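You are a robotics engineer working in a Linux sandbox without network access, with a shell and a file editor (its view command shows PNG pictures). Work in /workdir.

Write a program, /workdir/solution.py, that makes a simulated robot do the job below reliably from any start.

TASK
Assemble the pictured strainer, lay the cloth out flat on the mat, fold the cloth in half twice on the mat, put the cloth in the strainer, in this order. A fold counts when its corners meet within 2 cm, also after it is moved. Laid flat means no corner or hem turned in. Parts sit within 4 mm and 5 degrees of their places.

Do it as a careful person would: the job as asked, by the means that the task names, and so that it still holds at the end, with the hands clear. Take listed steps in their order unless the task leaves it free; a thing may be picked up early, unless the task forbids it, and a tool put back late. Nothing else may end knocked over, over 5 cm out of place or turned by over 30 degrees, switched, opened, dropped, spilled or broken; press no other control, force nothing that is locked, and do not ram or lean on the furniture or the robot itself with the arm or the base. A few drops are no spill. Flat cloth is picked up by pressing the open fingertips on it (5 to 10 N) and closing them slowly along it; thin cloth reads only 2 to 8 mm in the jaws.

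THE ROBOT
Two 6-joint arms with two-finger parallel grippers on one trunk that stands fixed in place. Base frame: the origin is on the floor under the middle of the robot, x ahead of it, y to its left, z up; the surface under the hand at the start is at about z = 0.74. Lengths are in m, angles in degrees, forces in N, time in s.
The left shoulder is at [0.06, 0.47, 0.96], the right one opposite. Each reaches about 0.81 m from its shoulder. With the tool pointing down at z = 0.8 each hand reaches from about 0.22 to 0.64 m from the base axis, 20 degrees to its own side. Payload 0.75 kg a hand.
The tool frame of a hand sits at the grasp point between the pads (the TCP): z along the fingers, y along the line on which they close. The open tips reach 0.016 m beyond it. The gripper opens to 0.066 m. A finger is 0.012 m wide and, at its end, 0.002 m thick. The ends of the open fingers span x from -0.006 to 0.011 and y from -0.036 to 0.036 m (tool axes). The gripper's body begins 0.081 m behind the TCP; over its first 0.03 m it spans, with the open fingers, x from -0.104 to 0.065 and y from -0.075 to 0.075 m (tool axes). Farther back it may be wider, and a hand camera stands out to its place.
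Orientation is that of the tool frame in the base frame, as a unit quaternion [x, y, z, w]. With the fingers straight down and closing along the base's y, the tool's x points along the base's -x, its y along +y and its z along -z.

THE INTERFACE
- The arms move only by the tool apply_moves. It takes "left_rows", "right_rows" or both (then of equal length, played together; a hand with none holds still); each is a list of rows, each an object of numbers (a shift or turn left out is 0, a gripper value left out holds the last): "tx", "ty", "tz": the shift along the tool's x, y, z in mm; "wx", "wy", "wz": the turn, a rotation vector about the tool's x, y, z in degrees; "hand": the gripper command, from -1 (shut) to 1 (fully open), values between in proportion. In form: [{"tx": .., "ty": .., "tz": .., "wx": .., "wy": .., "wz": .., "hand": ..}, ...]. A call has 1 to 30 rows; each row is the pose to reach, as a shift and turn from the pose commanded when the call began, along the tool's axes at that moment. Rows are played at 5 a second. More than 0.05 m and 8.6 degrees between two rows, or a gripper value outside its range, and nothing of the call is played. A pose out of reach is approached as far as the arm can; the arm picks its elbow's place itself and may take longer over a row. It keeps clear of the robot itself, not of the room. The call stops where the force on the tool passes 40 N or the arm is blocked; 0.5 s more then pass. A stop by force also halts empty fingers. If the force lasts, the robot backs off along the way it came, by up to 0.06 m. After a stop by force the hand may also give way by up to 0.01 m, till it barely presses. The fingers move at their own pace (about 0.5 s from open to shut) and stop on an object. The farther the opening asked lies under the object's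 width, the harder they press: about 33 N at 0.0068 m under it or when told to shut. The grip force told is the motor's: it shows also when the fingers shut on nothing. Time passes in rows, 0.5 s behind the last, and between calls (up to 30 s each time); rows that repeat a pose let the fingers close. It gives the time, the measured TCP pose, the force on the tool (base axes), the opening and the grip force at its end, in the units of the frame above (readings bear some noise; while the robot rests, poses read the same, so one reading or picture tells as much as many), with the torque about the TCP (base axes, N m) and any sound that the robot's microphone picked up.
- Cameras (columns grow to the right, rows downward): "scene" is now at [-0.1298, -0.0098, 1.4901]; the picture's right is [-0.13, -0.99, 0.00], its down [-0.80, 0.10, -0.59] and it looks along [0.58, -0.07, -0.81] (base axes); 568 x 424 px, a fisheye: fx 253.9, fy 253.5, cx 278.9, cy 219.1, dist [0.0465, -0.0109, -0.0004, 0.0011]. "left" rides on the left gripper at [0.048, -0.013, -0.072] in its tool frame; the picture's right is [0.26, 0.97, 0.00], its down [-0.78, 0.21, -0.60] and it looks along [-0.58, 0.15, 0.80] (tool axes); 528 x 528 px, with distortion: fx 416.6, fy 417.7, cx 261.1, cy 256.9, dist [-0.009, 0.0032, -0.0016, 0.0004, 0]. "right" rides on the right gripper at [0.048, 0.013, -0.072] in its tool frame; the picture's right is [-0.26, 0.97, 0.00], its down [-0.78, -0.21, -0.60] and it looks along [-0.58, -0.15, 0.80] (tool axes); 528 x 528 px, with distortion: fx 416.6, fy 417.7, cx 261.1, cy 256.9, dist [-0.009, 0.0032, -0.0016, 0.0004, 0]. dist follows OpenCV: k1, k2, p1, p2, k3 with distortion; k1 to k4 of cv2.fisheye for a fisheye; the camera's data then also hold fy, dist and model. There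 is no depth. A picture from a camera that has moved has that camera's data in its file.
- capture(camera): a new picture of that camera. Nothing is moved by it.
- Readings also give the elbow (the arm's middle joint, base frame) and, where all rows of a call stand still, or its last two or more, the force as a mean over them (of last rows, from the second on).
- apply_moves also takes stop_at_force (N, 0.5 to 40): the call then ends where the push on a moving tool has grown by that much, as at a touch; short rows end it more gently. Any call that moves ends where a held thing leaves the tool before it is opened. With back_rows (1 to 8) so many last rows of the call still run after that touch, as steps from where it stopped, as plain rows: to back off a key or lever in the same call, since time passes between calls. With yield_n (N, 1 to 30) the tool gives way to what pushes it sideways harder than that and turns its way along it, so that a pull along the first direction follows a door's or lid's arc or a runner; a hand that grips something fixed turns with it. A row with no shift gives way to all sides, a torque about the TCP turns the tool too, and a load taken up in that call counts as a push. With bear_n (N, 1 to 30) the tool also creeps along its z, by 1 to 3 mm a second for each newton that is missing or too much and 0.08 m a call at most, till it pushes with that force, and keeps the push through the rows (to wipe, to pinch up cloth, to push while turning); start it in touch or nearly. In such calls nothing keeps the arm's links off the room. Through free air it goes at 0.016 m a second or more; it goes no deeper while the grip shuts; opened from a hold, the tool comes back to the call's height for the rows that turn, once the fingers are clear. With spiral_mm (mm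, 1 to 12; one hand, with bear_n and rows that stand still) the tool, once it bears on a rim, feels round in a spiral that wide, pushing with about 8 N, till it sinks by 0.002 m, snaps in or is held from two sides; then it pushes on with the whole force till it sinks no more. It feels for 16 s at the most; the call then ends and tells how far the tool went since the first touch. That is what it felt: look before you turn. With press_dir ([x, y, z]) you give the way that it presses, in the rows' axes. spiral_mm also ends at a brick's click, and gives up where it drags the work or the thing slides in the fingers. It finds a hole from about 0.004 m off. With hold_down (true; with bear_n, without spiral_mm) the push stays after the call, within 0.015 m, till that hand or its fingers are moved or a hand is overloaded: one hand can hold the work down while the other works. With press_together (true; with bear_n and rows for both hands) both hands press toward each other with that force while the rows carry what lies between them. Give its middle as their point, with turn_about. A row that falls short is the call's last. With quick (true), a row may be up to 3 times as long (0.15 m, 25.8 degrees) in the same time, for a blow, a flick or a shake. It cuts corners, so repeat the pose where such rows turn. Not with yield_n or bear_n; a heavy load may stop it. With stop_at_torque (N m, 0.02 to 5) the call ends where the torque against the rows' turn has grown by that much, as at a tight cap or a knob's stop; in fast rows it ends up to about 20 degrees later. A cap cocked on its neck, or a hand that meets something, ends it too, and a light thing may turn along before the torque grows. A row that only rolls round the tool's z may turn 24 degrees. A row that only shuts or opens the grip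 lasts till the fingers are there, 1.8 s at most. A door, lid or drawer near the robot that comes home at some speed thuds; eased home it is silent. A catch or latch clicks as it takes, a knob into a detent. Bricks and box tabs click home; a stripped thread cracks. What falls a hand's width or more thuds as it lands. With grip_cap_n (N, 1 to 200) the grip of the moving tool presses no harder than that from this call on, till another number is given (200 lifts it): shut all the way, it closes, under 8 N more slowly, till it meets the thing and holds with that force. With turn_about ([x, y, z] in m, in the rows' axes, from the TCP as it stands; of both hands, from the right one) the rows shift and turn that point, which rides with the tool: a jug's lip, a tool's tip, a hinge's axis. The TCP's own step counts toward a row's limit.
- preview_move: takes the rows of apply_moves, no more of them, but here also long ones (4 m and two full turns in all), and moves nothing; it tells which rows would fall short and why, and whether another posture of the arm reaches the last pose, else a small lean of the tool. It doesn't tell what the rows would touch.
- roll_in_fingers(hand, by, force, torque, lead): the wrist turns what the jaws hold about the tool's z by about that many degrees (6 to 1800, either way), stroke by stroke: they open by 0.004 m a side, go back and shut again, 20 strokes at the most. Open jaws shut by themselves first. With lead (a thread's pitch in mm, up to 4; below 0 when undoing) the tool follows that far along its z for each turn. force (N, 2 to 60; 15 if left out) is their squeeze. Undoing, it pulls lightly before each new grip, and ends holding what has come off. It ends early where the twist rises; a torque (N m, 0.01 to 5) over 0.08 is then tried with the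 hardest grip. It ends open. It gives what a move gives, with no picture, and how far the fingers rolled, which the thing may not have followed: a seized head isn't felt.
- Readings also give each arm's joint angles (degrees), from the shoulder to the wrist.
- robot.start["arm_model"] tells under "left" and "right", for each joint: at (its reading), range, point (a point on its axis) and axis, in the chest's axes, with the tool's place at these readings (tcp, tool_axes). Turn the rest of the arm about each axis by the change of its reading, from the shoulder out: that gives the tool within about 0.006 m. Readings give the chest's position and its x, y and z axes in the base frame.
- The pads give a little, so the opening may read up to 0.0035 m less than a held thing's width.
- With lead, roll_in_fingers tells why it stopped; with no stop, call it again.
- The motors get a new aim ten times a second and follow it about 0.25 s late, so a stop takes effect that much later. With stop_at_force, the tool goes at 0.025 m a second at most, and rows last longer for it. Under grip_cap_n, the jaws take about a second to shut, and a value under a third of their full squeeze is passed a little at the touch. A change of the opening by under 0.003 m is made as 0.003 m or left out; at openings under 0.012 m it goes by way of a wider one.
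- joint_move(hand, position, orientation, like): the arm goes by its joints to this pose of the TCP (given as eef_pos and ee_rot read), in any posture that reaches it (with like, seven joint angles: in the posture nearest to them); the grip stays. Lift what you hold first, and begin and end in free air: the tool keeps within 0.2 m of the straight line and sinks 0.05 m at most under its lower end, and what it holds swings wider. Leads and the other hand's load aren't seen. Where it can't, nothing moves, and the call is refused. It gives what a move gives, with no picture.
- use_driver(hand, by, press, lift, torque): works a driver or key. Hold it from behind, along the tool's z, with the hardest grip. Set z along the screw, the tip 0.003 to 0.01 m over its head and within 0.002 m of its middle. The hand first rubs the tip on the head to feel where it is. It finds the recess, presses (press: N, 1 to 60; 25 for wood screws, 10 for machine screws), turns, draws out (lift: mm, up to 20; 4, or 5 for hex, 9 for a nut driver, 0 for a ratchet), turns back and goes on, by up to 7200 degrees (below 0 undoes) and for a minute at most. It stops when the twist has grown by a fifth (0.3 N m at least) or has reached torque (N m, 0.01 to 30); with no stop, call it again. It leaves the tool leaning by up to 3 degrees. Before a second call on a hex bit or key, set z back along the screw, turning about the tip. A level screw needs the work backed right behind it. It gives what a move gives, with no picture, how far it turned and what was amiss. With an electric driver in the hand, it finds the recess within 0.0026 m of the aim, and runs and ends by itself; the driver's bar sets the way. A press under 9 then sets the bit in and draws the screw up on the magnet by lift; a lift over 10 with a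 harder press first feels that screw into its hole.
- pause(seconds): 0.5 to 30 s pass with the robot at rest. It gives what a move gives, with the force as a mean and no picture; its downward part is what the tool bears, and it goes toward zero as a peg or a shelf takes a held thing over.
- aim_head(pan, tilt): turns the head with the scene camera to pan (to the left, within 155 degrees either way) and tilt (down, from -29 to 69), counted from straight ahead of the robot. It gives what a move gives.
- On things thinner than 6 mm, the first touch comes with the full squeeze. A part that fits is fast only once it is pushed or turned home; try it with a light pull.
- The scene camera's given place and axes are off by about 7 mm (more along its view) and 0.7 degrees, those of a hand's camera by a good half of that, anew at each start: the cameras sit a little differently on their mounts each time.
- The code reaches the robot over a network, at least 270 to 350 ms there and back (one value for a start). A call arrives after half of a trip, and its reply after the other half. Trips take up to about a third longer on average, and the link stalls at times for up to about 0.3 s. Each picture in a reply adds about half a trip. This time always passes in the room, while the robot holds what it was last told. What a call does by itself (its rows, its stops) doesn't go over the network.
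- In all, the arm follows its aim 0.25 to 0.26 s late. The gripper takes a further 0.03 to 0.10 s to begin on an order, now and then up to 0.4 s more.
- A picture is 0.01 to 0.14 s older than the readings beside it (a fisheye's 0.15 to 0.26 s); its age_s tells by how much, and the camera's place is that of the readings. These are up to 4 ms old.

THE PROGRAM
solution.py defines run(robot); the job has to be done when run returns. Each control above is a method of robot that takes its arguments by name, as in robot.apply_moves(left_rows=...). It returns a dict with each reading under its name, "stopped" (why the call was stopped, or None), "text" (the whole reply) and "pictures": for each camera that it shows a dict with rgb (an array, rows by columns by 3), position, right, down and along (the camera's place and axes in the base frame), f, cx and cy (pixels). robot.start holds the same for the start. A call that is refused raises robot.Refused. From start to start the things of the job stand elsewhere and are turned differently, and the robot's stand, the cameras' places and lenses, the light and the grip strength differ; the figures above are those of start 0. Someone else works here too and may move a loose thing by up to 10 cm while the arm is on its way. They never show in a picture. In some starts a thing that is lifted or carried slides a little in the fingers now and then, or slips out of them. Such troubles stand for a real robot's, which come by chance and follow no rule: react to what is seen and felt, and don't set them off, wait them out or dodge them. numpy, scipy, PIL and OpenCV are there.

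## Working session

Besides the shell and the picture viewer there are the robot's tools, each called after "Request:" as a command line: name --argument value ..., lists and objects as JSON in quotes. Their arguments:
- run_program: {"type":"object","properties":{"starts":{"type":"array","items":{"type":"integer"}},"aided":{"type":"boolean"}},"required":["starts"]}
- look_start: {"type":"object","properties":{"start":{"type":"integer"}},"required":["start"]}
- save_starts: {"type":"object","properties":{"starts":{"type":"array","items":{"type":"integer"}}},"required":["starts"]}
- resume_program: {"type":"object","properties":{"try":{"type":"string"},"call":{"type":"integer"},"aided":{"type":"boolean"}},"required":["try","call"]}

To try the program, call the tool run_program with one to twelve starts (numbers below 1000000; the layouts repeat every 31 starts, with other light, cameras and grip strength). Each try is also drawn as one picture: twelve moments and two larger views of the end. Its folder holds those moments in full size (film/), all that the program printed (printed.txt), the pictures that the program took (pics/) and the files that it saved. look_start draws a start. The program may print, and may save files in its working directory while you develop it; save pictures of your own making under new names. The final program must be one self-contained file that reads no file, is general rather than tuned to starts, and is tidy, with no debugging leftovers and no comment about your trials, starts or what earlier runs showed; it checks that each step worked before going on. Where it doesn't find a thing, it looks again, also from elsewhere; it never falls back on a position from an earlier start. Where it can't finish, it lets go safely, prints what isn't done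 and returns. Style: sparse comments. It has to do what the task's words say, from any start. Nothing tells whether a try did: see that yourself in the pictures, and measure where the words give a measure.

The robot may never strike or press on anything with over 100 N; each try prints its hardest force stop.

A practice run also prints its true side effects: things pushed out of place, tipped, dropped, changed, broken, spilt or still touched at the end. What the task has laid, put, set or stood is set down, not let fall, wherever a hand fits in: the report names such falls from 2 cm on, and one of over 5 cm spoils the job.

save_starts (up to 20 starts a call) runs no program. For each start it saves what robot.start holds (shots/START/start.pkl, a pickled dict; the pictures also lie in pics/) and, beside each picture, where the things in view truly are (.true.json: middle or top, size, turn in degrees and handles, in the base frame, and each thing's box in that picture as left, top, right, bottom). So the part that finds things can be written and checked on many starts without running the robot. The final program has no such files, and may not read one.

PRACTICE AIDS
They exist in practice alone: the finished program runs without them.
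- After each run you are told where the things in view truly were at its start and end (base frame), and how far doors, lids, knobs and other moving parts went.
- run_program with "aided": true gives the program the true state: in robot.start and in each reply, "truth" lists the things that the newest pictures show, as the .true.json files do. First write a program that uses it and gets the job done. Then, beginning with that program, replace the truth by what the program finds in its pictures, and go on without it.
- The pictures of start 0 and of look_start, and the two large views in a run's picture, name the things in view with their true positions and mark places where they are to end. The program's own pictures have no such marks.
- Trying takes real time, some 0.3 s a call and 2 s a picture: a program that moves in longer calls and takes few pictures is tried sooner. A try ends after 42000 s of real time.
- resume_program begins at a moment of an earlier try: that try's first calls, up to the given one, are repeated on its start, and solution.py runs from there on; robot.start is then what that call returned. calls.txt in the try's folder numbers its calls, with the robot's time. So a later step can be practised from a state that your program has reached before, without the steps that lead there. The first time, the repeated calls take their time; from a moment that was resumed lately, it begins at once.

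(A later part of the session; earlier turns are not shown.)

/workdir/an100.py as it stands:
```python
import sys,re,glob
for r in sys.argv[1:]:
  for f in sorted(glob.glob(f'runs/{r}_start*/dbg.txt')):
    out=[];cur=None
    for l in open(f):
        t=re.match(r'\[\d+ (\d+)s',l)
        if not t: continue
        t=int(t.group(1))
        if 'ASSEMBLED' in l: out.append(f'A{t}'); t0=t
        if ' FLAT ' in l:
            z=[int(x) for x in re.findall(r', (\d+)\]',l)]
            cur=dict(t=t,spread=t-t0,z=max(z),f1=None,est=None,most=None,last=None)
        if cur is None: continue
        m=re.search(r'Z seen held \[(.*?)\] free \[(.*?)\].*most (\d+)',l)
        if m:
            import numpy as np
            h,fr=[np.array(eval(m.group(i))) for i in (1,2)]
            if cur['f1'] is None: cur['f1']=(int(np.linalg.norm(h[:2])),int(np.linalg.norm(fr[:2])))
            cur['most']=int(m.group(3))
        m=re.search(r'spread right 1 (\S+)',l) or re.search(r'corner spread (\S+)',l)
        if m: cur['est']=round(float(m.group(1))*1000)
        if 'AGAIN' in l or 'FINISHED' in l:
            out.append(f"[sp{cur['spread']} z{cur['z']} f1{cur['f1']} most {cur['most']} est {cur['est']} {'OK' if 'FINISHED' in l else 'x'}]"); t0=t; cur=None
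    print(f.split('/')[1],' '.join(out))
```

Request:
run_program --starts '[279,280,281,282,283,284,285,286,287,288]' --aided true

```text
start 279: the program ran to its end; ended at 1018 s after 558 calls; force stops 0; side effects: none; picture: runs/077_start279/film.png
truly, at the start (base frame, m): bearer rail middle [0.568, -0.399, 0.757], turned -91.0 degrees; bearer rail middle [0.756, -0.447, 0.757], turned -93.0 degrees; bearer rail middle [0.659, -0.173, 0.757], turned -86.0 degrees; strainer middle [0.387, 0.274, 0.758], turned -86.0 degrees; cloth middle [0.605, 0.208, 0.757], its own corners [[0.647, 0.301, 0.741], [0.632, 0.202, 0.741], [0.604, 0.084, 0.748], [0.618, 0.283, 0.747]], 27% lying open; mat top [0.453, -0.05, 0.744], turned 90.0 degrees; strain sieve top [0.387, 0.274, 0.751], turned -86.0 degrees; stoneware dish middle [0.398, -0.375, 0.765], turned -90.0 degrees
truly, at the end (base frame, m): bearer rail middle [0.324, -0.374, 0.791], turned -90.0 degrees; bearer rail middle [0.473, -0.376, 0.791], turned -90.0 degrees; bearer rail middle [0.398, -0.375, 0.791], turned -90.0 degrees; strainer middle [0.399, -0.376, 0.809], turned -90.0 degrees; cloth middle [0.39, -0.378, 0.807], its own corners [[0.317, -0.441, 0.803], [0.326, -0.441, 0.812], [0.321, -0.427, 0.812], [0.32, -0.444, 0.803]], 27% lying open; mat top [0.453, -0.05, 0.744], turned 90.0 degrees; strain sieve top [0.399, -0.376, 0.802], turned -90.0 degrees; stoneware dish middle [0.398, -0.375, 0.765], turned -90.0 degrees

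start 280: the program ran to its end; ended at 1782 s after 760 calls; force stops 0; side effects: none; picture: runs/077_start280/film.png
truly, at the start (base frame, m): bearer rail middle [0.558, -0.251, 0.757], turned -96.0 degrees; bearer rail middle [0.716, -0.315, 0.757], turned -87.0 degrees; bearer rail middle [0.633, -0.249, 0.757], turned -81.0 degrees; strainer middle [0.381, 0.395, 0.758], turned -84.0 degrees; cloth middle [0.584, 0.402, 0.755], its own corners [[0.677, 0.469, 0.742], [0.644, 0.372, 0.741], [0.53, 0.337, 0.741], [0.572, 0.469, 0.774]], 31% lying open; mat top [0.453, 0.1, 0.744], turned 90.0 degrees; strain sieve top [0.381, 0.395, 0.751], turned -84.0 degrees; stoneware dish middle [0.398, -0.225, 0.765], turned -90.0 degrees
truly, at the end (base frame, m): bearer rail middle [0.323, -0.225, 0.791], turned -90.0 degrees; bearer rail middle [0.473, -0.224, 0.791], turned -90.0 degrees; bearer rail middle [0.398, -0.225, 0.791], turned -90.0 degrees; strainer middle [0.397, -0.224, 0.809], turned -90.0 degrees; cloth middle [0.434, 0.072, 0.746], its own corners [[0.309, -0.073, 0.745], [0.315, 0.192, 0.754], [0.532, 0.216, 0.75], [0.54, -0.057, 0.748]], 89% lying open; mat top [0.453, 0.1, 0.744], turned 90.0 degrees; stoneware dish middle [0.398, -0.225, 0.765], turned -90.0 degrees

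start 281: the program ran to its end; ended at 1774 s after 913 calls; force stops 0; side effects: none; picture: runs/077_start281/film.png
truly, at the start (base frame, m): bearer rail middle [0.565, -0.299, 0.757], turned -91.0 degrees; bearer rail middle [0.603, -0.27, 0.757], turned -90.0 degrees; bearer rail middle [0.685, -0.237, 0.757], turned -92.0 degrees; strainer middle [0.386, 0.444, 0.758], turned -179.0 degrees; cloth middle [0.571, 0.336, 0.757], its own corners [[0.643, 0.421, 0.741], [0.642, 0.331, 0.744], [0.532, 0.228, 0.742], [0.58, 0.382, 0.762]], 27% lying open; mat top [0.453, 0.05, 0.744], turned 90.0 degrees; strain sieve top [0.386, 0.444, 0.751], turned -179.0 degrees
truly, at the end (base frame, m): bearer rail middle [0.323, -0.275, 0.791], turned -90.0 degrees; bearer rail middle [0.398, -0.275, 0.791], turned -90.0 degrees; bearer rail middle [0.473, -0.275, 0.791], turned -90.0 degrees; strainer middle [0.398, -0.274, 0.809], turned 90.0 degrees; cloth middle [0.378, -0.273, 0.81], its own corners [[0.309, -0.331, 0.81], [0.315, -0.312, 0.803], [0.298, -0.319, 0.807], [0.31, -0.333, 0.806]], 25% lying open; mat top [0.453, 0.05, 0.744], turned 90.0 degrees; strain sieve top [0.398, -0.274, 0.802], turned -90.0 degrees; stoneware dish middle [0.398, -0.275, 0.765], turned -90.0 degrees

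start 282: the program ran to its end; ended at 1797 s after 850 calls; force stops 0; side effects: none; picture: runs/077_start282/film.png
truly, at the start (base frame, m): bearer rail middle [0.552, -0.363, 0.757], turned -89.0 degrees; bearer rail middle [0.601, -0.381, 0.757], turned -90.0 degrees; bearer rail middle [0.692, -0.368, 0.757], turned -91.0 degrees; strainer middle [0.378, 0.307, 0.758], turned 7.0 degrees; cloth middle [0.599, 0.244, 0.757], its own corners [[0.668, 0.329, 0.741], [0.64, 0.242, 0.741], [0.576, 0.154, 0.741], [0.602, 0.232, 0.781]], 29% lying open; mat top [0.453, -0.05, 0.744], turned 90.0 degrees; strain sieve top [0.378, 0.307, 0.751], turned 7.0 degrees; stoneware dish middle [0.398, -0.375, 0.765], turned -90.0 degrees
truly, at the end (base frame, m): bearer rail middle [0.323, -0.374, 0.791], turned -90.0 degrees; bearer rail middle [0.398, -0.375, 0.791], turned -90.0 degrees; bearer rail middle [0.473, -0.375, 0.791], turned -90.0 degrees; strainer middle [0.398, -0.374, 0.809], turned -90.0 degrees; cloth middle [0.512, 0.039, 0.751], its own corners [[0.584, 0.087, 0.75], [0.587, 0.089, 0.751], [0.587, 0.063, 0.763], [0.585, 0.085, 0.745]], 25% lying open; mat top [0.453, -0.05, 0.744], turned 90.0 degrees; strain sieve top [0.398, -0.374, 0.802], turned -90.0 degrees; stoneware dish middle [0.398, -0.375, 0.765], turned -90.0 degrees; leaflet middle [0.794, 0.033, 0.873], turned -83.0 degrees

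start 283: the program ran to its end; ended at 998 s after 538 calls; force stops 0; side effects: none; picture: runs/077_start283/film.png
truly, at the start (base frame, m): bearer rail middle [0.548, -0.298, 0.757], turned -89.0 degrees; bearer rail middle [0.6, -0.284, 0.757], turned -87.0 degrees; bearer rail middle [0.706, -0.346, 0.757], turned -76.0 degrees; strainer middle [0.381, 0.453, 0.758], turned 7.0 degrees; cloth middle [0.604, 0.359, 0.758], its own corners [[0.682, 0.434, 0.741], [0.678, 0.333, 0.741], [0.567, 0.299, 0.741], [0.618, 0.408, 0.765]], 28% lying open; mat top [0.453, 0.05, 0.744], turned 90.0 degrees; strain sieve top [0.381, 0.453, 0.751], turned 7.0 degrees
truly, at the end (base frame, m): bearer rail middle [0.323, -0.273, 0.791], turned -90.0 degrees; bearer rail middle [0.398, -0.274, 0.791], turned -90.0 degrees; bearer rail middle [0.473, -0.274, 0.791], turned -90.0 degrees; strainer middle [0.398, -0.273, 0.809], turned -90.0 degrees; cloth middle [0.39, -0.267, 0.807], its own corners [[0.327, -0.325, 0.813], [0.325, -0.332, 0.813], [0.322, -0.33, 0.808], [0.324, -0.331, 0.805]], 26% lying open; mat top [0.453, 0.05, 0.744], turned 90.0 degrees; strain sieve top [0.398, -0.273, 0.802], turned -90.0 degrees; stoneware dish middle [0.398, -0.275, 0.765], turned -90.0 degrees

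start 284: the program ran to its end; ended at 1500 s after 775 calls; force stops 0; side effects: none; picture: runs/077_start284/film.png
truly, at the start (base frame, m): bearer rail middle [0.554, -0.361, 0.757], turned -89.0 degrees; bearer rail middle [0.635, -0.387, 0.757], turned -93.0 degrees; bearer rail middle [0.71, -0.41, 0.757], turned 96.0 degrees; strainer middle [0.372, 0.295, 0.758], turned -94.0 degrees; cloth middle [0.617, 0.239, 0.763], its own corners [[0.661, 0.328, 0.741], [0.643, 0.229, 0.741], [0.601, 0.123, 0.746], [0.646, 0.312, 0.765]], 22% lying open; mat top [0.453, -0.05, 0.744], turned 90.0 degrees; strain sieve top [0.372, 0.295, 0.751], turned -94.0 degrees; stoneware dish middle [0.398, -0.375, 0.765], turned -90.0 degrees
truly, at the end (base frame, m): bearer rail middle [0.323, -0.374, 0.791], turned -90.0 degrees; bearer rail middle [0.398, -0.374, 0.791], turned -90.0 degrees; bearer rail middle [0.473, -0.374, 0.791], turned 90.0 degrees; strainer middle [0.398, -0.375, 0.809], turned -90.0 degrees; cloth middle [0.394, -0.373, 0.81], its own corners [[0.319, -0.422, 0.814], [0.32, -0.427, 0.805], [0.318, -0.42, 0.806], [0.32, -0.42, 0.804]], 24% lying open; mat top [0.453, -0.05, 0.744], turned 90.0 degrees; strain sieve top [0.398, -0.375, 0.802], turned -90.0 degrees; stoneware dish middle [0.398, -0.375, 0.765], turned -90.0 degrees

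start 285: the program ran to its end; ended at 1413 s after 737 calls; force stops 0; side effects: none; picture: runs/077_start285/film.png
truly, at the start (base frame, m): bearer rail middle [0.552, -0.373, 0.757], turned -87.0 degrees; bearer rail middle [0.603, -0.385, 0.757], turned -89.0 degrees; bearer rail middle [0.682, -0.332, 0.757], turned -92.0 degrees; strainer middle [0.375, 0.322, 0.758], turned 84.0 degrees; cloth middle [0.613, 0.262, 0.758], its own corners [[0.685, 0.328, 0.741], [0.648, 0.24, 0.741], [0.573, 0.196, 0.749], [0.603, 0.34, 0.757]], 23% lying open; mat top [0.453, -0.05, 0.744], turned 90.0 degrees; strain sieve top [0.375, 0.322, 0.751], turned 84.0 degrees; stoneware dish middle [0.398, -0.375, 0.765], turned -90.0 degrees
truly, at the end (base frame, m): bearer rail middle [0.323, -0.374, 0.791], turned -90.0 degrees; bearer rail middle [0.398, -0.375, 0.791], turned -90.0 degrees; bearer rail middle [0.472, -0.374, 0.791], turned -90.0 degrees; strainer middle [0.398, -0.374, 0.809], turned 90.0 degrees; cloth middle [0.393, -0.372, 0.806], its own corners [[0.322, -0.431, 0.809], [0.326, -0.434, 0.809], [0.325, -0.431, 0.812], [0.323, -0.433, 0.811]], 26% lying open; mat top [0.453, -0.05, 0.744], turned 90.0 degrees; strain sieve top [0.398, -0.374, 0.802], turned -90.0 degrees; stoneware dish middle [0.398, -0.375, 0.765], turned -90.0 degrees

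start 286: the program ran to its end; ended at 977 s after 502 calls; force stops 0; side effects: none; picture: runs/077_start286/film.png
truly, at the start (base frame, m): bearer rail middle [0.557, -0.435, 0.757], turned -92.0 degrees; bearer rail middle [0.603, -0.37, 0.757], turned -90.0 degrees; bearer rail middle [0.653, -0.29, 0.757], turned -98.0 degrees; strainer middle [0.385, 0.282, 0.758], turned -84.0 degrees; cloth middle [0.596, 0.262, 0.756], its own corners [[0.646, 0.353, 0.741], [0.627, 0.245, 0.741], [0.562, 0.154, 0.741], [0.618, 0.323, 0.742]], 25% lying open; mat top [0.453, -0.05, 0.744], turned 90.0 degrees; strain sieve top [0.385, 0.282, 0.751], turned -84.0 degrees
truly, at the end (base frame, m): bearer rail middle [0.323, -0.376, 0.791], turned -90.0 degrees; bearer rail middle [0.397, -0.376, 0.791], turned -90.0 degrees; bearer rail middle [0.472, -0.375, 0.791], turned -90.0 degrees; strainer middle [0.397, -0.375, 0.809], turned -90.0 degrees; cloth middle [0.388, -0.374, 0.807], its own corners [[0.319, -0.438, 0.806], [0.324, -0.442, 0.806], [0.325, -0.438, 0.812], [0.328, -0.441, 0.81]], 25% lying open; mat top [0.453, -0.05, 0.744], turned 90.0 degrees; strain sieve top [0.397, -0.375, 0.802], turned -90.0 degrees; stoneware dish middle [0.398, -0.375, 0.765], turned -90.0 degrees

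start 287: the program ran to its end; ended at 1793 s after 878 calls; force stops 0; side effects: none; picture: runs/077_start287/film.png
truly, at the start (base frame, m): bearer rail middle [0.551, -0.399, 0.757], turned -88.0 degrees; bearer rail middle [0.601, -0.373, 0.757], turned -92.0 degrees; bearer rail middle [0.677, -0.373, 0.757], turned -80.0 degrees; strainer middle [0.381, 0.253, 0.758], turned -94.0 degrees; cloth middle [0.566, 0.271, 0.756], its own corners [[0.646, 0.341, 0.741], [0.645, 0.252, 0.747], [0.518, 0.185, 0.741], [0.494, 0.319, 0.783]], 31% lying open; mat top [0.453, -0.05, 0.744], turned 90.0 degrees; strain sieve top [0.381, 0.253, 0.751], turned -94.0 degrees; stoneware dish middle [0.398, -0.375, 0.765], turned -90.0 degrees
truly, at the end (base frame, m): bearer rail middle [0.324, -0.375, 0.791], turned -90.0 degrees; bearer rail middle [0.399, -0.375, 0.791], turned -90.0 degrees; bearer rail middle [0.474, -0.376, 0.791], turned -90.0 degrees; strainer middle [0.399, -0.375, 0.809], turned -90.0 degrees; cloth middle [0.511, 0.038, 0.749], its own corners [[0.577, 0.074, 0.749], [0.582, 0.087, 0.747], [0.585, 0.086, 0.745], [0.576, 0.077, 0.769]], 26% lying open; mat top [0.453, -0.05, 0.744], turned 90.0 degrees; strain sieve top [0.399, -0.375, 0.802], turned -90.0 degrees; stoneware dish middle [0.398, -0.375, 0.765], turned -90.0 degrees

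start 288: the program ran to its end; ended at 1606 s after 786 calls; force stops 0; side effects: none; picture: runs/077_start288/film.png
truly, at the start (base frame, m): bearer rail middle [0.545, -0.376, 0.757], turned -92.0 degrees; bearer rail middle [0.601, -0.354, 0.757], turned -83.0 degrees; bearer rail middle [0.679, -0.311, 0.757], turned 91.0 degrees; strainer middle [0.392, 0.32, 0.758], turned -93.0 degrees; cloth middle [0.601, 0.298, 0.757], its own corners [[0.647, 0.389, 0.741], [0.63, 0.29, 0.741], [0.591, 0.186, 0.766], [0.613, 0.357, 0.742]], 27% lying open; mat top [0.453, 0.0, 0.744], turned 90.0 degrees; strain sieve top [0.392, 0.32, 0.751], turned -93.0 degrees; stoneware dish middle [0.398, -0.325, 0.765], turned -90.0 degrees
truly, at the end (base frame, m): bearer rail middle [0.323, -0.325, 0.791], turned -90.0 degrees; bearer rail middle [0.397, -0.325, 0.791], turned -90.0 degrees; bearer rail middle [0.472, -0.325, 0.791], turned 90.0 degrees; strainer middle [0.397, -0.325, 0.809], turned -90.0 degrees; cloth middle [0.389, -0.326, 0.806], its own corners [[0.324, -0.388, 0.812], [0.327, -0.396, 0.803], [0.323, -0.392, 0.803], [0.323, -0.393, 0.808]], 26% lying open; mat top [0.453, 0.0, 0.744], turned 90.0 degrees; strain sieve top [0.397, -0.325, 0.802], turned -90.0 degrees; stoneware dish middle [0.398, -0.325, 0.765], turned -90.0 degrees
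```

```bash
cd /workdir; sort -k3 -n /tmp/memlog.txt | head -2; python3 an100.py 077; for s in 279 280 281 282 284 285 287 288; do echo == $s; grep -E "ASSEMBLED|FLAT|AGAIN|FINISHED|FAILED|OVERTIME|TROUBLE|spread |Z close|Z TAUT|STOPPED" runs/077_start$s/dbg.txt | cut -c1-150; done
```

```text
06:42:13 2623 1361
07:01:05 2612 1372
077_start279 A331 [sp318 z3 f1(2, 2) most 19 est 16 OK]
077_start280 A316
077_start281 A326 [sp263 z10 f1(4, 3) most 20 est None x]
077_start282 A374 [sp462 z9 f1(12, 26) most 277 est None x]
077_start283 A345 [sp280 z9 f1(5, 1) most 10 est 8 OK]
077_start284 A360 [sp739 z12 f1(4, 2) most 10 est 8 OK]
077_start285 A377 [sp263 z10 f1(7, 3) most 280 est None x] [sp245 z10 f1(0, 3) most 5 est 7 OK]
077_start286 A347 [sp252 z9 f1(2, 3) most 10 est 10 OK]
077_start287 A312 [sp236 z11 f1(7, 4) most 9 est None x]
077_start288 A342 [sp274 z10 f1(3, 2) most 11 est None x] [sp323 z11 f1(4, 3) most 12 est 7 OK]
== 279
[203 331s p49] ASSEMBLED
[370 649s p78] FLAT open 1.0 top 0.755 [[557, -131, 1], [558, 145, 1], [283, 147, 2], [283, -127, 3]] sides [276 275 274 274]
[411 734s p84] spread left 3 0.0007 0.009 12
[411 734s p84] Z close held [3, 1, 1] free [2, 1, 2] h-f [-272, 18, 0] h [38, 162] z [1, 3, 2, 1] most 274 [65.5, 65.9]
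[415 739s p85] spread left 0 0.0034 0.009 0
[415 739s p85] Z close held [3, 1, 1] free [2, 1, 2] h-f [-272, 18, 0] h [38, 162] z [1, 3, 2, 1] most 274 [65.5, 65.9]
[557 1015s p102] spread right 1 0.0161 0.02 0
[557 1015s p102] Z close held [5, -14, 0] free [-3, 3, 0] h-f [5, 9, 9] h [46, -384] z [59, 59, 68, 68] most 19 [65.9, 65.9]
[557 1015s p102] FINISHED
== 280
[188 316s p48] ASSEMBLED
[293 563s p57] STOPPED stopped in row 2 (right hand): the held thing left the tool; the commanded pose is now the measured one
[338 695s p61] STOPPED stopped in row 4 (right hand): the held thing left the tool; the commanded pose is now the measured one
[558 1255s p85] STOPPED stopped in row 4 (left hand): the held thing left the tool; the commanded pose is now the measured one
[640 1480s p93] TROUBLE Failed("the hands do not reach the cloth's corners") ['square_up', 'smooth_singly', 'smooth']
[647 1492s p97] TROUBLE Failed("the hands do not reach the cloth's corners") ['square_up', 'smooth_singly', 'smooth']
[652 1502s p99] TROUBLE Failed("the hands do not reach the cloth's corners") ['square_up', 'smooth_singly', 'smooth']
[659 1515s p103] TROUBLE Failed("the hands do not reach the cloth's corners") ['square_up', 'smooth_singly', 'smooth']
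[664 1526s p105] TROUBLE Failed("the hands do not reach the cloth's corners") ['square_up', 'smooth_singly', 'smooth']
[718 1667s p113] TROUBLE Failed("the hands do not reach the cloth's corners") ['square_up', 'smooth_singly', 'smooth']
[760 1781s p119] OVERTIME
== 281
[195 326s p50] ASSEMBLED
[324 589s p68] FLAT open 0.99 top 0.755 [[300, 116, 1], [573, 114, 9], [572, -162, 10], [297, -162, 2]] sides [273 276 275 278]
[364 672s p74] spread left 3 0.0081 0.009 7
[364 672s p74] Z close held [3, -1, 7] free [1, -2, 10] h-f [-262, 83, 1] h [59, 167] z [2, 12, 11, 4] most 277 [65.9, 65.8]
[368 678s p75] spread left 0 0.0025 0.009 0
[368 678s p75] Z close held [3, -1, 7] free [1, -2, 10] h-f [-262, 83, 1] h [59, 167] z [2, 12, 11, 4] most 277 [65.9, 65.8]
[435 796s p83] AGAIN 0
[586 1125s p100] TROUBLE Failed('no two corners of the cloth are in reach') ['lay_by_corners']
[630 1219s p104] STOPPED stopped in row 3 (right hand): the held thing left the tool; the commanded pose is now the measured one
[710 1382s p120] FLAT open 0.98 top 0.755 [[298, 117, 1], [291, -154, 1], [563, -162, 10], [570, 110, 5]] sides [271 272 272 272]
[749 1470s p126] spread left 3 0.0112 0.009 7
[749 1470s p126] Z close held [3, 0, 7] free [1, -3, 11] h-f [-258, 84, -4] h [62, 169] z [4, 15, 9, 2] most 273 [65.9, 65.9]
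[753 1475s p127] spread left 0 0.0061 0.009 0
[753 1475s p127] Z close held [3, 0, 7] free [1, -3, 11] h-f [-258, 84, -4] h [62, 169] z [4, 15, 9, 2] most 273 [65.9, 65.9]
[765 1496s p127] Z TAUT held [4, 1, 6] free [1, -4, 12] h-f [-257, 89, -4] h [62, 169] z [3, 15, 8, 2] most 275 [0.0, 0.0]
[772 1506s p130] spread left 3 0.0016 0.021 7
[772 1506s p130] Z close held [4, 1, 6] free [1, -4, 12] h-f [-257, 89, -4] h [62, 169] z [3, 15, 8, 2] most 275 [65.9, 65.9]
[776 1512s p131] spread left 0 0.0061 0.021 0
[776 1512s p131] Z close held [4, 1, 6] free [1, -4, 12] h-f [-257, 89, -4] h [62, 169] z [3, 15, 8, 2] most 275 [65.9, 65.9]
[913 1774s p147] OVERTIME
== 282
[213 374s p51] ASSEMBLED
[274 517s p62] STOPPED stopped in row 4 (right hand): the held thing left the tool; the commanded pose is now the measured one
[380 744s p69] STOPPED stopped in row 4 (left hand): the held thing left the tool; the commanded pose is now the measured one
[419 836s p73] FLAT open 1.0 top 0.756 [[585, -123, 9], [311, -145, 5], [293, 128, 1], [565, 149, 6]] sides [275 274 273 273]
[460 928s p79] spread left 3 0.04 0.009 12
[460 928s p79] Z close held [10, 6, 4] free [7, -23, 13] h-f [-272, 22, 2] h [40, 164] z [2, 15, 12, 8] most 282 [65.9, 65.9]
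[464 934s p80] spread left 0 0.0132 0.009 0
[464 934s p80] Z close held [10, 6, 4] free [7, -23, 13] h-f [-272, 22, 2] h [40, 164] z [2, 15, 12, 8] most 282 [65.9, 65.9]
[474 954s p80] Z TAUT held [10, 6, 4] free [4, -10, 11] h-f [-271, 26, 3] h [42, 165] z [1, 12, 11, 7] most 279 [0.0, 0.0]
[484 982s p80] Z TAUT held [7, 2, 4] free [4, -10, 11] h-f [-270, 29, 5] h [43, 168] z [1, 12, 13, 9] most 277 [0.0, 0.0]
[491 994s p83] spread left 3 0.0244 0.021 12
[491 994s p83] Z close held [7, 2, 4] free [4, -10, 11] h-f [-270, 29, 5] h [43, 168] z [1, 12, 13, 9] most 277 [65.9, 65.9]
[495 1000s p84] spread left 0 0.0073 0.021 0
[495 1000s p84] Z close held [7, 2, 4] free [4, -10, 11] h-f [-270, 29, 5] h [43, 168] z [1, 12, 13, 9] most 277 [65.9, 65.9]
[495 1000s p84] AGAIN 0
[737 1566s p109] FLAT open 0.98 top 0.757 [[578, -139, 9], [583, 133, 6], [307, 138, 4], [307, -140, 1]] sides [272 276 278 271]
[779 1658s p115] spread left 3 0.0068 0.009 12
[779 1658s p115] Z close held [8, 6, 8] free [0, 2, 8] h-f [-273, 11, 1] h [36, 157] z [1, 9, 10, 2] most 277 [65.9, 65.9]
[783 1664s p116] spread left 0 0.0096 0.009 0
[783 1664s p116] Z close held [8, 6, 8] free [0, 2, 8] h-f [-273, 11, 1] h [36, 157] z [1, 9, 10, 2] most 277 [65.9, 65.9]
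[796 1696s p116] Z TAUT held [7, 6, 9] free [0, 2, 8] h-f [-271, 15, 1] h [38, 161] z [1, 9, 10, 1] most 275 [0.0, 0.0]
[803 1708s p119] spread left 3 0.0065 0.021 12
[803 1708s p119] Z close held [7, 6, 9] free [0, 2, 8] h-f [-271, 15, 1] h [38, 161] z [1, 9, 10, 1] most 275 [65.9, 65.9]
[807 1714s p120] spread left 0 0.0045 0.021 0
[807 1714s p120] Z close held [7, 6, 9] free [0, 2, 8] h-f [-271, 15, 1] h [38, 161] z [1, 9, 10, 1] most 275 [65.9, 65.9]
[850 1796s p126] OVERTIME
== 284
[232 360s p55] ASSEMBLED
[572 1099s p90] FLAT open 0.96 top 0.757 [[287, 146, 7], [557, 151, 12], [563, -126, 11], [291, -126, 1]] sides [270 277 272 272]
[613 1183s p96] spread left 3 0.0 0.009 8
[613 1183s p96] Z close held [1, -4, 16] free [2, -1, 5] h-f [-274, 16, -3] h [35, 160] z [10, 15, 17, 1] most 276 [65.5, 66.1]
[617 1189s p97] spread left 0 0.0092 0.009 0
[617 1189s p97] Z close held [1, -4, 16] free [2, -1, 5] h-f [-274, 16, -3] h [35, 160] z [10, 15, 17, 1] most 276 [65.5, 66.1]
[628 1217s p97] Z TAUT held [1, -3, 13] free [2, 0, 6] h-f [-274, 18, -4] h [35, 162] z [9, 15, 14, 1] most 276 [0.0, 0.0]
[636 1230s p100] spread left 3 0.0 0.021 8
[636 1230s p100] Z close held [1, -3, 13] free [2, 0, 6] h-f [-274, 18, -4] h [35, 162] z [9, 15, 14, 1] most 276 [65.8, 66.1]
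[640 1236s p101] spread left 0 0.0075 0.021 0
[640 1236s p101] Z close held [1, -3, 13] free [2, 0, 6] h-f [-274, 18, -4] h [35, 162] z [9, 15, 14, 1] most 276 [65.8, 66.1]
[774 1497s p118] spread right 1 0.0083 0.02 0
[774 1497s p118] Z close held [1, -5, -9] free [-2, 0, 2] h-f [0, -5, 4] h [38, -373] z [60, 62, 61, 70] most 10 [65.5, 65.8]
[774 1497s p118] FINISHED
== 285
[146 248s p40] STOPPED stopped in row 8 (left hand): the held thing left the tool; the commanded pose is now the measured one
[233 377s p59] ASSEMBLED
[357 640s p75] FLAT open 1.0 top 0.755 [[309, 156, 1], [582, 146, 1], [575, -129, 10], [302, -122, 1]] sides [273 275 273 277]
[400 730s p81] spread left 3 0.0094 0.009 7
[400 730s p81] Z close held [6, 4, 2] free [2, -4, 11] h-f [-275, 20, 1] h [34, 159] z [1, 12, 8, 6] most 280 [65.9, 65.9]
[404 736s p82] spread left 0 0.0078 0.009 0
[404 736s p82] Z close held [6, 4, 2] free [2, -4, 11] h-f [-275, 20, 1] h [34, 159] z [1, 12, 8, 6] most 280 [65.9, 65.9]
[417 759s p82] Z TAUT held [5, 4, 2] free [3, -4, 10] h-f [-275, 21, 1] h [36, 160] z [1, 11, 8, 6] most 280 [0.0, 0.0]
[425 772s p85] spread left 3 0.0219 0.021 7
[425 772s p85] Z close held [5, 4, 2] free [3, -4, 10] h-f [-275, 21, 1] h [36, 160] z [1, 11, 8, 6] most 280 [65.9, 65.9]
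[429 778s p86] spread left 0 0.0078 0.021 0
[429 778s p86] Z close held [5, 4, 2] free [3, -4, 10] h-f [-275, 21, 1] h [36, 160] z [1, 11, 8, 6] most 280 [65.9, 65.9]
[429 778s p86] AGAIN 0
[547 1023s p99] FLAT open 0.99 top 0.754 [[582, -125, 10], [309, -125, 1], [307, 151, 1], [582, 153, 8]] sides [273 276 275 278]
[588 1112s p105] spread left 3 0.0 0.009 7
[588 1112s p105] Z close held [-1, -1, 5] free [3, 0, 3] h-f [-272, 22, -6] h [35, 160] z [12, 15, 10, 5] most 275 [65.5, 65.9]
[592 1119s p106] spread left 0 0.0052 0.009 0
[592 1119s p106] Z close held [-1, -1, 5] free [3, 0, 3] h-f [-272, 22, -6] h [35, 160] z [12, 15, 10, 5] most 275 [65.5, 65.9]
[736 1410s p127] spread right 1 0.0068 0.02 0
[736 1410s p127] Z close held [-2, -2, -1] free [-4, 3, 0] h-f [0, 0, 3] h [50, -383] z [65, 65, 67, 68] most 5 [65.9, 65.9]
[736 1410s p127] FINISHED
== 287
[193 312s p48] ASSEMBLED
[306 548s p64] FLAT open 1.0 top 0.755 [[571, 141, 11], [580, -128, 1], [303, -136, 4], [298, 141, 1]] sides [269 277 277 273]
[346 633s p70] spread left 3 0.0115 0.009 7
[346 633s p70] Z close held [0, -7, 12] free [-4, 0, 4] h-f [-272, 9, 4] h [35, 162] z [1, 5, 13, 1] most 274 [66.1, 65.5]
[350 639s p71] spread left 0 0.0105 0.009 0
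[350 639s p71] Z close held [0, -7, 12] free [-4, 0, 4] h-f [-272, 9, 4] h [35, 162] z [1, 5, 13, 1] most 274 [66.1, 65.5]
[361 660s p71] Z TAUT held [0, -7, 12] free [-2, 0, 4] h-f [-272, 10, 4] h [35, 161] z [1, 5, 13, 1] most 273 [0.0, 0.0]
[371 686s p71] Z TAUT held [0, -5, 12] free [-2, 0, 4] h-f [-272, 10, 4] h [34, 162] z [1, 5, 13, 1] most 273 [0.0, 0.0]
[378 698s p74] spread left 3 0.0 0.021 7
[378 698s p74] Z close held [0, -5, 12] free [-2, 0, 4] h-f [-272, 10, 4] h [34, 162] z [1, 5, 13, 1] most 273 [65.5, 66.1]
[382 704s p75] spread left 0 0.011 0.021 0
[382 704s p75] Z close held [0, -5, 12] free [-2, 0, 4] h-f [-272, 10, 4] h [34, 162] z [1, 5, 13, 1] most 273 [65.5, 66.1]
[453 844s p85] AGAIN 0
[502 959s p92] STOPPED stopped in row 2 (left hand): the held thing left the tool; the commanded pose is now the measured one
[763 1559s p121] FLAT open 0.99 top 0.759 [[565, 149, 15], [571, -122, 4], [294, -124, 4], [296, 151, 1]] sides [271 277 275 269]
[805 1645s p127] spread left 3 0.0041 0.009 7
[805 1645s p127] Z close held [-1, -8, 17] free [-5, 0, 8] h-f [-270, 6, 5] h [37, 157] z [1, 9, 18, 1] most 273 [65.5, 66.1]
[809 1651s p128] spread left 0 0.0095 0.009 0
[809 1651s p128] Z close held [-1, -8, 17] free [-5, 0, 8] h-f [-270, 6, 5] h [37, 157] z [1, 9, 18, 1] most 273 [65.5, 66.1]
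[820 1679s p128] Z TAUT held [0, -7, 15] free [-5, 0, 8] h-f [-270, 8, 5] h [36, 159] z [1, 9, 17, 2] most 273 [0.0, 0.0]
[827 1691s p131] spread left 3 0.0046 0.021 7
[827 1691s p131] Z close held [0, -7, 15] free [-5, 0, 8] h-f [-270, 8, 5] h [36, 159] z [1, 9, 17, 2] most 273 [65.5, 65.5]
[831 1696s p132] spread left 0 0.0065 0.021 0
[831 1696s p132] Z close held [0, -7, 15] free [-5, 0, 8] h-f [-270, 8, 5] h [36, 159] z [1, 9, 17, 2] most 273 [65.5, 65.5]
[878 1792s p140] OVERTIME
== 288
[197 342s p48] ASSEMBLED
[320 616s p64] FLAT open 0.99 top 0.756 [[295, 131, 4], [572, 134, 2], [574, -136, 10], [302, -144, 5]] sides [277 270 272 275]
[362 708s p70] spread left 3 0.0202 0.009 7
[362 708s p70] Z close held [1, 2, 6] free [-1, -3, 11] h-f [-266, 53, -1] h [50, 165] z [1, 12, 8, 2] most 272 [66.0, 65.8]
[366 714s p71] spread left 0 0.0025 0.009 0
[366 714s p71] Z close held [1, 2, 6] free [-1, -3, 11] h-f [-266, 53, -1] h [50, 165] z [1, 12, 8, 2] most 272 [66.0, 65.8]
[378 737s p71] Z TAUT held [1, 2, 5] free [-1, 0, 10] h-f [-268, 55, -2] h [49, 165] z [1, 11, 7, 2] most 274 [0.0, 0.0]
[385 748s p74] spread left 3 0.0061 0.021 7
[385 748s p74] Z close held [1, 2, 5] free [-1, 0, 10] h-f [-268, 55, -2] h [49, 165] z [1, 11, 7, 2] most 274 [65.8, 66.0]
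[389 755s p75] spread left 0 0.0016 0.021 0
[389 755s p75] Z close held [1, 2, 5] free [-1, 0, 10] h-f [-268, 55, -2] h [49, 165] z [1, 11, 7, 2] most 274 [65.8, 66.0]
[455 896s p83] AGAIN 0
[598 1219s p95] FLAT open 0.98 top 0.756 [[298, 129, 2], [304, -146, 2], [579, -142, 1], [571, 132, 11]] sides [275 275 274 273]
[640 1312s p101] spread left 3 0.001 0.009 7
[640 1312s p101] Z close held [5, -1, 10] free [3, 0, 2] h-f [-267, 54, 4] h [49, 166] z [5, 7, 15, 5] most 276 [66.0, 66.0]
[644 1318s p102] spread left 0 0.0047 0.009 0
[644 1318s p102] Z close held [5, -1, 10] free [3, 0, 2] h-f [-267, 54, 4] h [49, 166] z [5, 7, 15, 5] most 276 [66.0, 66.0]
[785 1604s p121] spread right 1 0.007 0.02 0
[785 1604s p121] Z close held [-1, -5, -4] free [-4, 4, 0] h-f [-2, 3, 7] h [48, -391] z [59, 59, 64, 68] most 12 [65.8, 66.0]
[785 1604s p121] FINISHED
```

```bash
cd /workdir && for s in 281:430 287:448 288:450; do n=${s%:*}; echo == $n; grep -n "AGAIN" runs/077_start$n/dbg.txt | head -1 | cut -d: -f1 | { read l; sed -n "$((l-26)),${l}p" runs/077_start$n/dbg.txt | cut -c1-190; }; done
```

```text
== 281
[388 709s p77] pulled open 0.51 top 0.773 [[360, 201, 23], [365, 201, 29], [603, 76, 12], [602, 78, 2]] sides [  8 269  10 272]
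[388 709s p77] hem 0.0265 width 0.1132
[388 709s p77] turnover 180 28 5 50 [0.5701 0.1285 0.76  ]
[393 717s p77] pressed [('right', array([-1.3, -0.3,  2.8, -0. ,  0.1,  0.3]), [-2.1, -4.2, 7.1], array([-0.4, -0.8, -0.4]), 24)]
[394 719s p77] pinched [('right', 0.0062, array([-0.5, -1. ,  3.1]))] [40]
[394 719s p77] Z both held [4, -1, 6] free [-1, -2, 10] h-f [-234, 126, 19] h [83, 200] z [2, 12, 29, 23] most 268 [2.6, 6.2]
[398 728s p79] aim [ 5. -9.  4.]
[398 728s p79] Z hover held [-9, 12, -2] free [0, -2, 10] h-f [-18, 17, 38] h [304, 84] z [2, 12, 44, 46] most 52 [2.6, 5.4]
[398 728s p79] slack 0.0109
[400 731s p79] Z over held [-9, 11, -2] free [0, -2, 10] h-f [-11, 11, 26] h [313, 79] z [2, 12, 32, 34] most 37 [2.6, 5.4]
[402 734s p79] Z laid held [-10, 11, -1] free [0, -2, 8] h-f [-9, 13, 26] h [315, 82] z [2, 10, 32, 33] most 37 [2.6, 30.1]
[403 735s p79] Z opened held [-11, 18, -7] free [1, -1, 7] h-f [-11, 14, 25] h [314, 84] z [2, 9, 27, 34] most 37 [15.8, 30.1]
[405 739s p79] Z released held [-4, 14, -9] free [2, -1, 2] h-f [5, 12, 3] h [330, 81] z [2, 4, 1, 10] most 19 [15.8, 30.1]
[406 742s p79] DONE run True [15.8, 30.1]
[411 751s p81] Z seen held [-2, 12, -10] free [2, 0, 2] h-f [6, 12, 3] h [330, 78] z [2, 4, 1, 11] most 19 [65.8, 65.9]
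[411 751s p81] folded? 1 0.2808 [137. 141. 156. 139.] 0.0174
[411 751s p81] STEP pat
[420 770s p81] pressed [('left', array([ 0.7, -1.9,  3. , -1.3,  0.2,  0.7]), [-1.4, 3.0, 7.7], array([-0.9,  0.1, -0.4]), 24)]
[421 772s p81] pinched [('left', 0.0, array([-1.9,  0. ,  1.9]))] [0]
[422 774s p81] DONE run True [0.0, 65.9]
[422 774s p81] STEP pat
[429 788s p81] pressed [('left', array([ 2.3,  0.7,  2.8,  0.3, -0.5, -0.4]), [-3.1, 0.2, 6.7], array([-0.3,  0.9, -0.3]), 19)]
[430 790s p81] pinched [('left', 0.0, array([1.9, 1.5, 3.1]))] [0]
[431 792s p81] DONE run True [0.0, 65.9]
[435 796s p83] Z seen held [-2, 9, -5] free [1, 0, 2] h-f [6, 16, 2] h [330, 80] z [1, 3, 1, 6] most 20 [65.9, 65.9]
[435 796s p83] folded? 2 0.2839 [138. 144. 158. 139.] 0.0218
[435 796s p83] AGAIN 0
== 287
[403 740s p77] pulled open 0.51 top 0.77 [[321, 195, 26], [583, 146, 5], [586, 146, 1], [318, 196, 23]] sides [267   5 274   4]
[403 740s p77] hem 0.029 width 0.1175
[403 740s p77] turnover 180 13 10 50 [0.5542 0.0823 0.76  ]
[407 748s p77] pressed [('right', array([-0.3,  1.9,  1.9,  0.4, -0.1,  0.1]), [1.3, -1.1, 7.5], array([-0.2, -1. , -0.1]), 4)]
[408 750s p77] pinched [('right', 0.0018, array([-2. ,  1.1,  1.9]))] [40]
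[408 750s p77] Z both held [1, -2, 5] free [-2, 0, 4] h-f [-258, 55, 21] h [42, 194] z [1, 5, 27, 22] most 266 [2.4, 1.8]
[412 758s p79] aim [ 0.5 -6.5  7. ]
[412 758s p79] Z hover held [-6, 1, -6] free [-3, 0, 4] h-f [-16, 7, 38] h [290, 142] z [1, 5, 38, 44] most 45 [2.4, 1.8]
[412 758s p79] slack 0.009
[414 762s p79] Z over held [-6, 6, -5] free [-3, 1, 4] h-f [-3, -1, 31] h [301, 133] z [1, 5, 31, 36] most 35 [2.4, 1.8]
[416 770s p79] Z laid held [-6, 4, -4] free [-3, 0, 4] h-f [-3, -2, 28] h [301, 136] z [1, 5, 29, 33] most 32 [2.4, 30.4]
[417 771s p79] Z opened held [-6, 7, -5] free [-3, 0, 4] h-f [2, -2, 27] h [306, 136] z [1, 5, 27, 32] most 31 [15.7, 30.4]
[419 776s p79] Z released held [-2, 4, -9] free [-2, 0, 2] h-f [4, 3, 14] h [308, 141] z [1, 3, 11, 20] most 19 [15.7, 30.4]
[420 778s p79] DONE run True [15.7, 30.4]
[428 792s p83] Z seen held [-2, 1, -3] free [-1, 0, 2] h-f [5, 5, 6] h [309, 142] z [1, 3, 7, 10] most 11 [66.1, 65.5]
[428 792s p83] folded? 1 0.2718 [141. 130. 148. 139.] 0.0126
[428 792s p83] STEP pat
[437 811s p83] pressed [('right', array([ 1.6,  0.6,  3.8,  0.2, -0.1, -0.2]), [-3.1, -3.4, 5.3], array([-0.8, -0.5, -0.4]), 24)]
[438 813s p83] pinched [('right', 0.0, array([1.3, 0.7, 4.1]))] [0]
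[439 816s p83] DONE run True [66.1, 0.0]
[439 816s p83] STEP pat
[448 835s p83] pressed [('left', array([ 2.3, -1.7,  4.3, -0.3, -0.5, -0.3]), [-2.0, 0.0, 9.6], array([-0.6,  0.7, -0.3]), 19)]
[449 837s p83] pinched [('left', 0.0, array([ 1.7, -0.9,  4.5]))] [0]
[450 840s p83] DONE run True [0.0, 65.8]
[453 844s p85] Z seen held [-2, -1, -3] free [-1, 0, 2] h-f [5, 5, 2] h [311, 142] z [1, 3, 3, 6] most 9 [65.5, 65.8]
[453 844s p85] folded? 2 0.2717 [139. 145. 150. 131.] 0.0213
[453 844s p85] AGAIN 0
== 288
[408 786s p77] pulled open 0.5 top 0.77 [[347, 193, 19], [345, 196, 26], [597, 102, 11], [597, 104, 1]] sides [  8 269  10 266]
[408 786s p77] hem 0.027 width 0.1189
[408 786s p77] turnover 180 18 5 50 [0.5699 0.1041 0.76  ]
[413 795s p77] pressed [('right', array([ 1. ,  1. ,  1.4,  0.2, -0.2,  0.3]), [-3.4, -4.3, 5.6], array([-0.3, -0.9, -0.1]), 7)]
[414 797s p77] pinched [('right', 0.0056, array([ 5.2, -1. ,  1.3]))] [40]
[414 797s p77] Z both held [-3, 1, 8] free [0, -2, 10] h-f [-246, 93, 17] h [66, 194] z [1, 11, 27, 19] most 265 [2.8, 5.6]
[418 805s p79] aim [  4.  -10.5   5.5]
[418 805s p79] Z hover held [-3, 7, -5] free [-1, 0, 10] h-f [-15, 8, 32] h [304, 104] z [1, 11, 35, 40] most 41 [2.8, 5.6]
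[418 805s p79] slack 0.0141
[420 809s p79] Z over held [-3, 8, -5] free [-1, 0, 9] h-f [-6, 3, 21] h [314, 99] z [1, 10, 24, 29] most 28 [2.8, 5.5]
[422 826s p79] Z laid held [-3, 7, -4] free [-1, 0, 9] h-f [-5, 6, 18] h [315, 102] z [1, 10, 22, 26] most 25 [2.8, 30.5]
[423 828s p79] Z opened held [-5, 10, -3] free [0, 1, 3] h-f [1, 5, 12] h [322, 101] z [1, 4, 13, 16] most 15 [16.2, 30.5]
[425 832s p79] Z released held [-1, 8, -5] free [0, 1, 3] h-f [4, 5, 5] h [325, 101] z [1, 4, 5, 10] most 10 [16.2, 30.5]
[426 834s p79] DONE run True [16.2, 30.5]
[431 844s p81] Z seen held [-1, 7, -4] free [1, 1, 2] h-f [4, 5, 5] h [325, 101] z [1, 3, 5, 9] most 10 [66.0, 66.0]
[431 844s p81] folded? 1 0.2736 [139. 139. 147. 139.] 0.0111
[431 844s p81] STEP pat
[440 863s p81] pressed [('right', array([-0.4,  2. ,  4. ,  0.4,  0.1, -0.2]), [-2.7, -3.7, 6.5], array([-0.8, -0.3, -0.5]), 31)]
[441 865s p81] pinched [('right', 0.0, array([-0.7,  1.9,  4. ]))] [0]
[442 868s p81] DONE run True [66.0, 0.0]
[442 868s p81] STEP pat
[450 888s p81] pressed [('left', array([ 3.1, -1. ,  3.5, -0. , -0.8, -0.3]), [-3.4, 0.9, 7.4], array([-0.4,  0.9, -0.3]), 19)]
[451 890s p81] pinched [('left', 0.0, array([2.5, 0.5, 3.4]))] [0]
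[452 892s p81] DONE run True [0.0, 65.5]
[455 896s p83] Z seen held [0, 5, -5] free [1, 1, 2] h-f [5, 6, 4] h [326, 99] z [1, 3, 4, 9] most 11 [65.5, 65.5]
[455 896s p83] folded? 2 0.2771 [139. 145. 148. 137.] 0.0197
[455 896s p83] AGAIN 0
```

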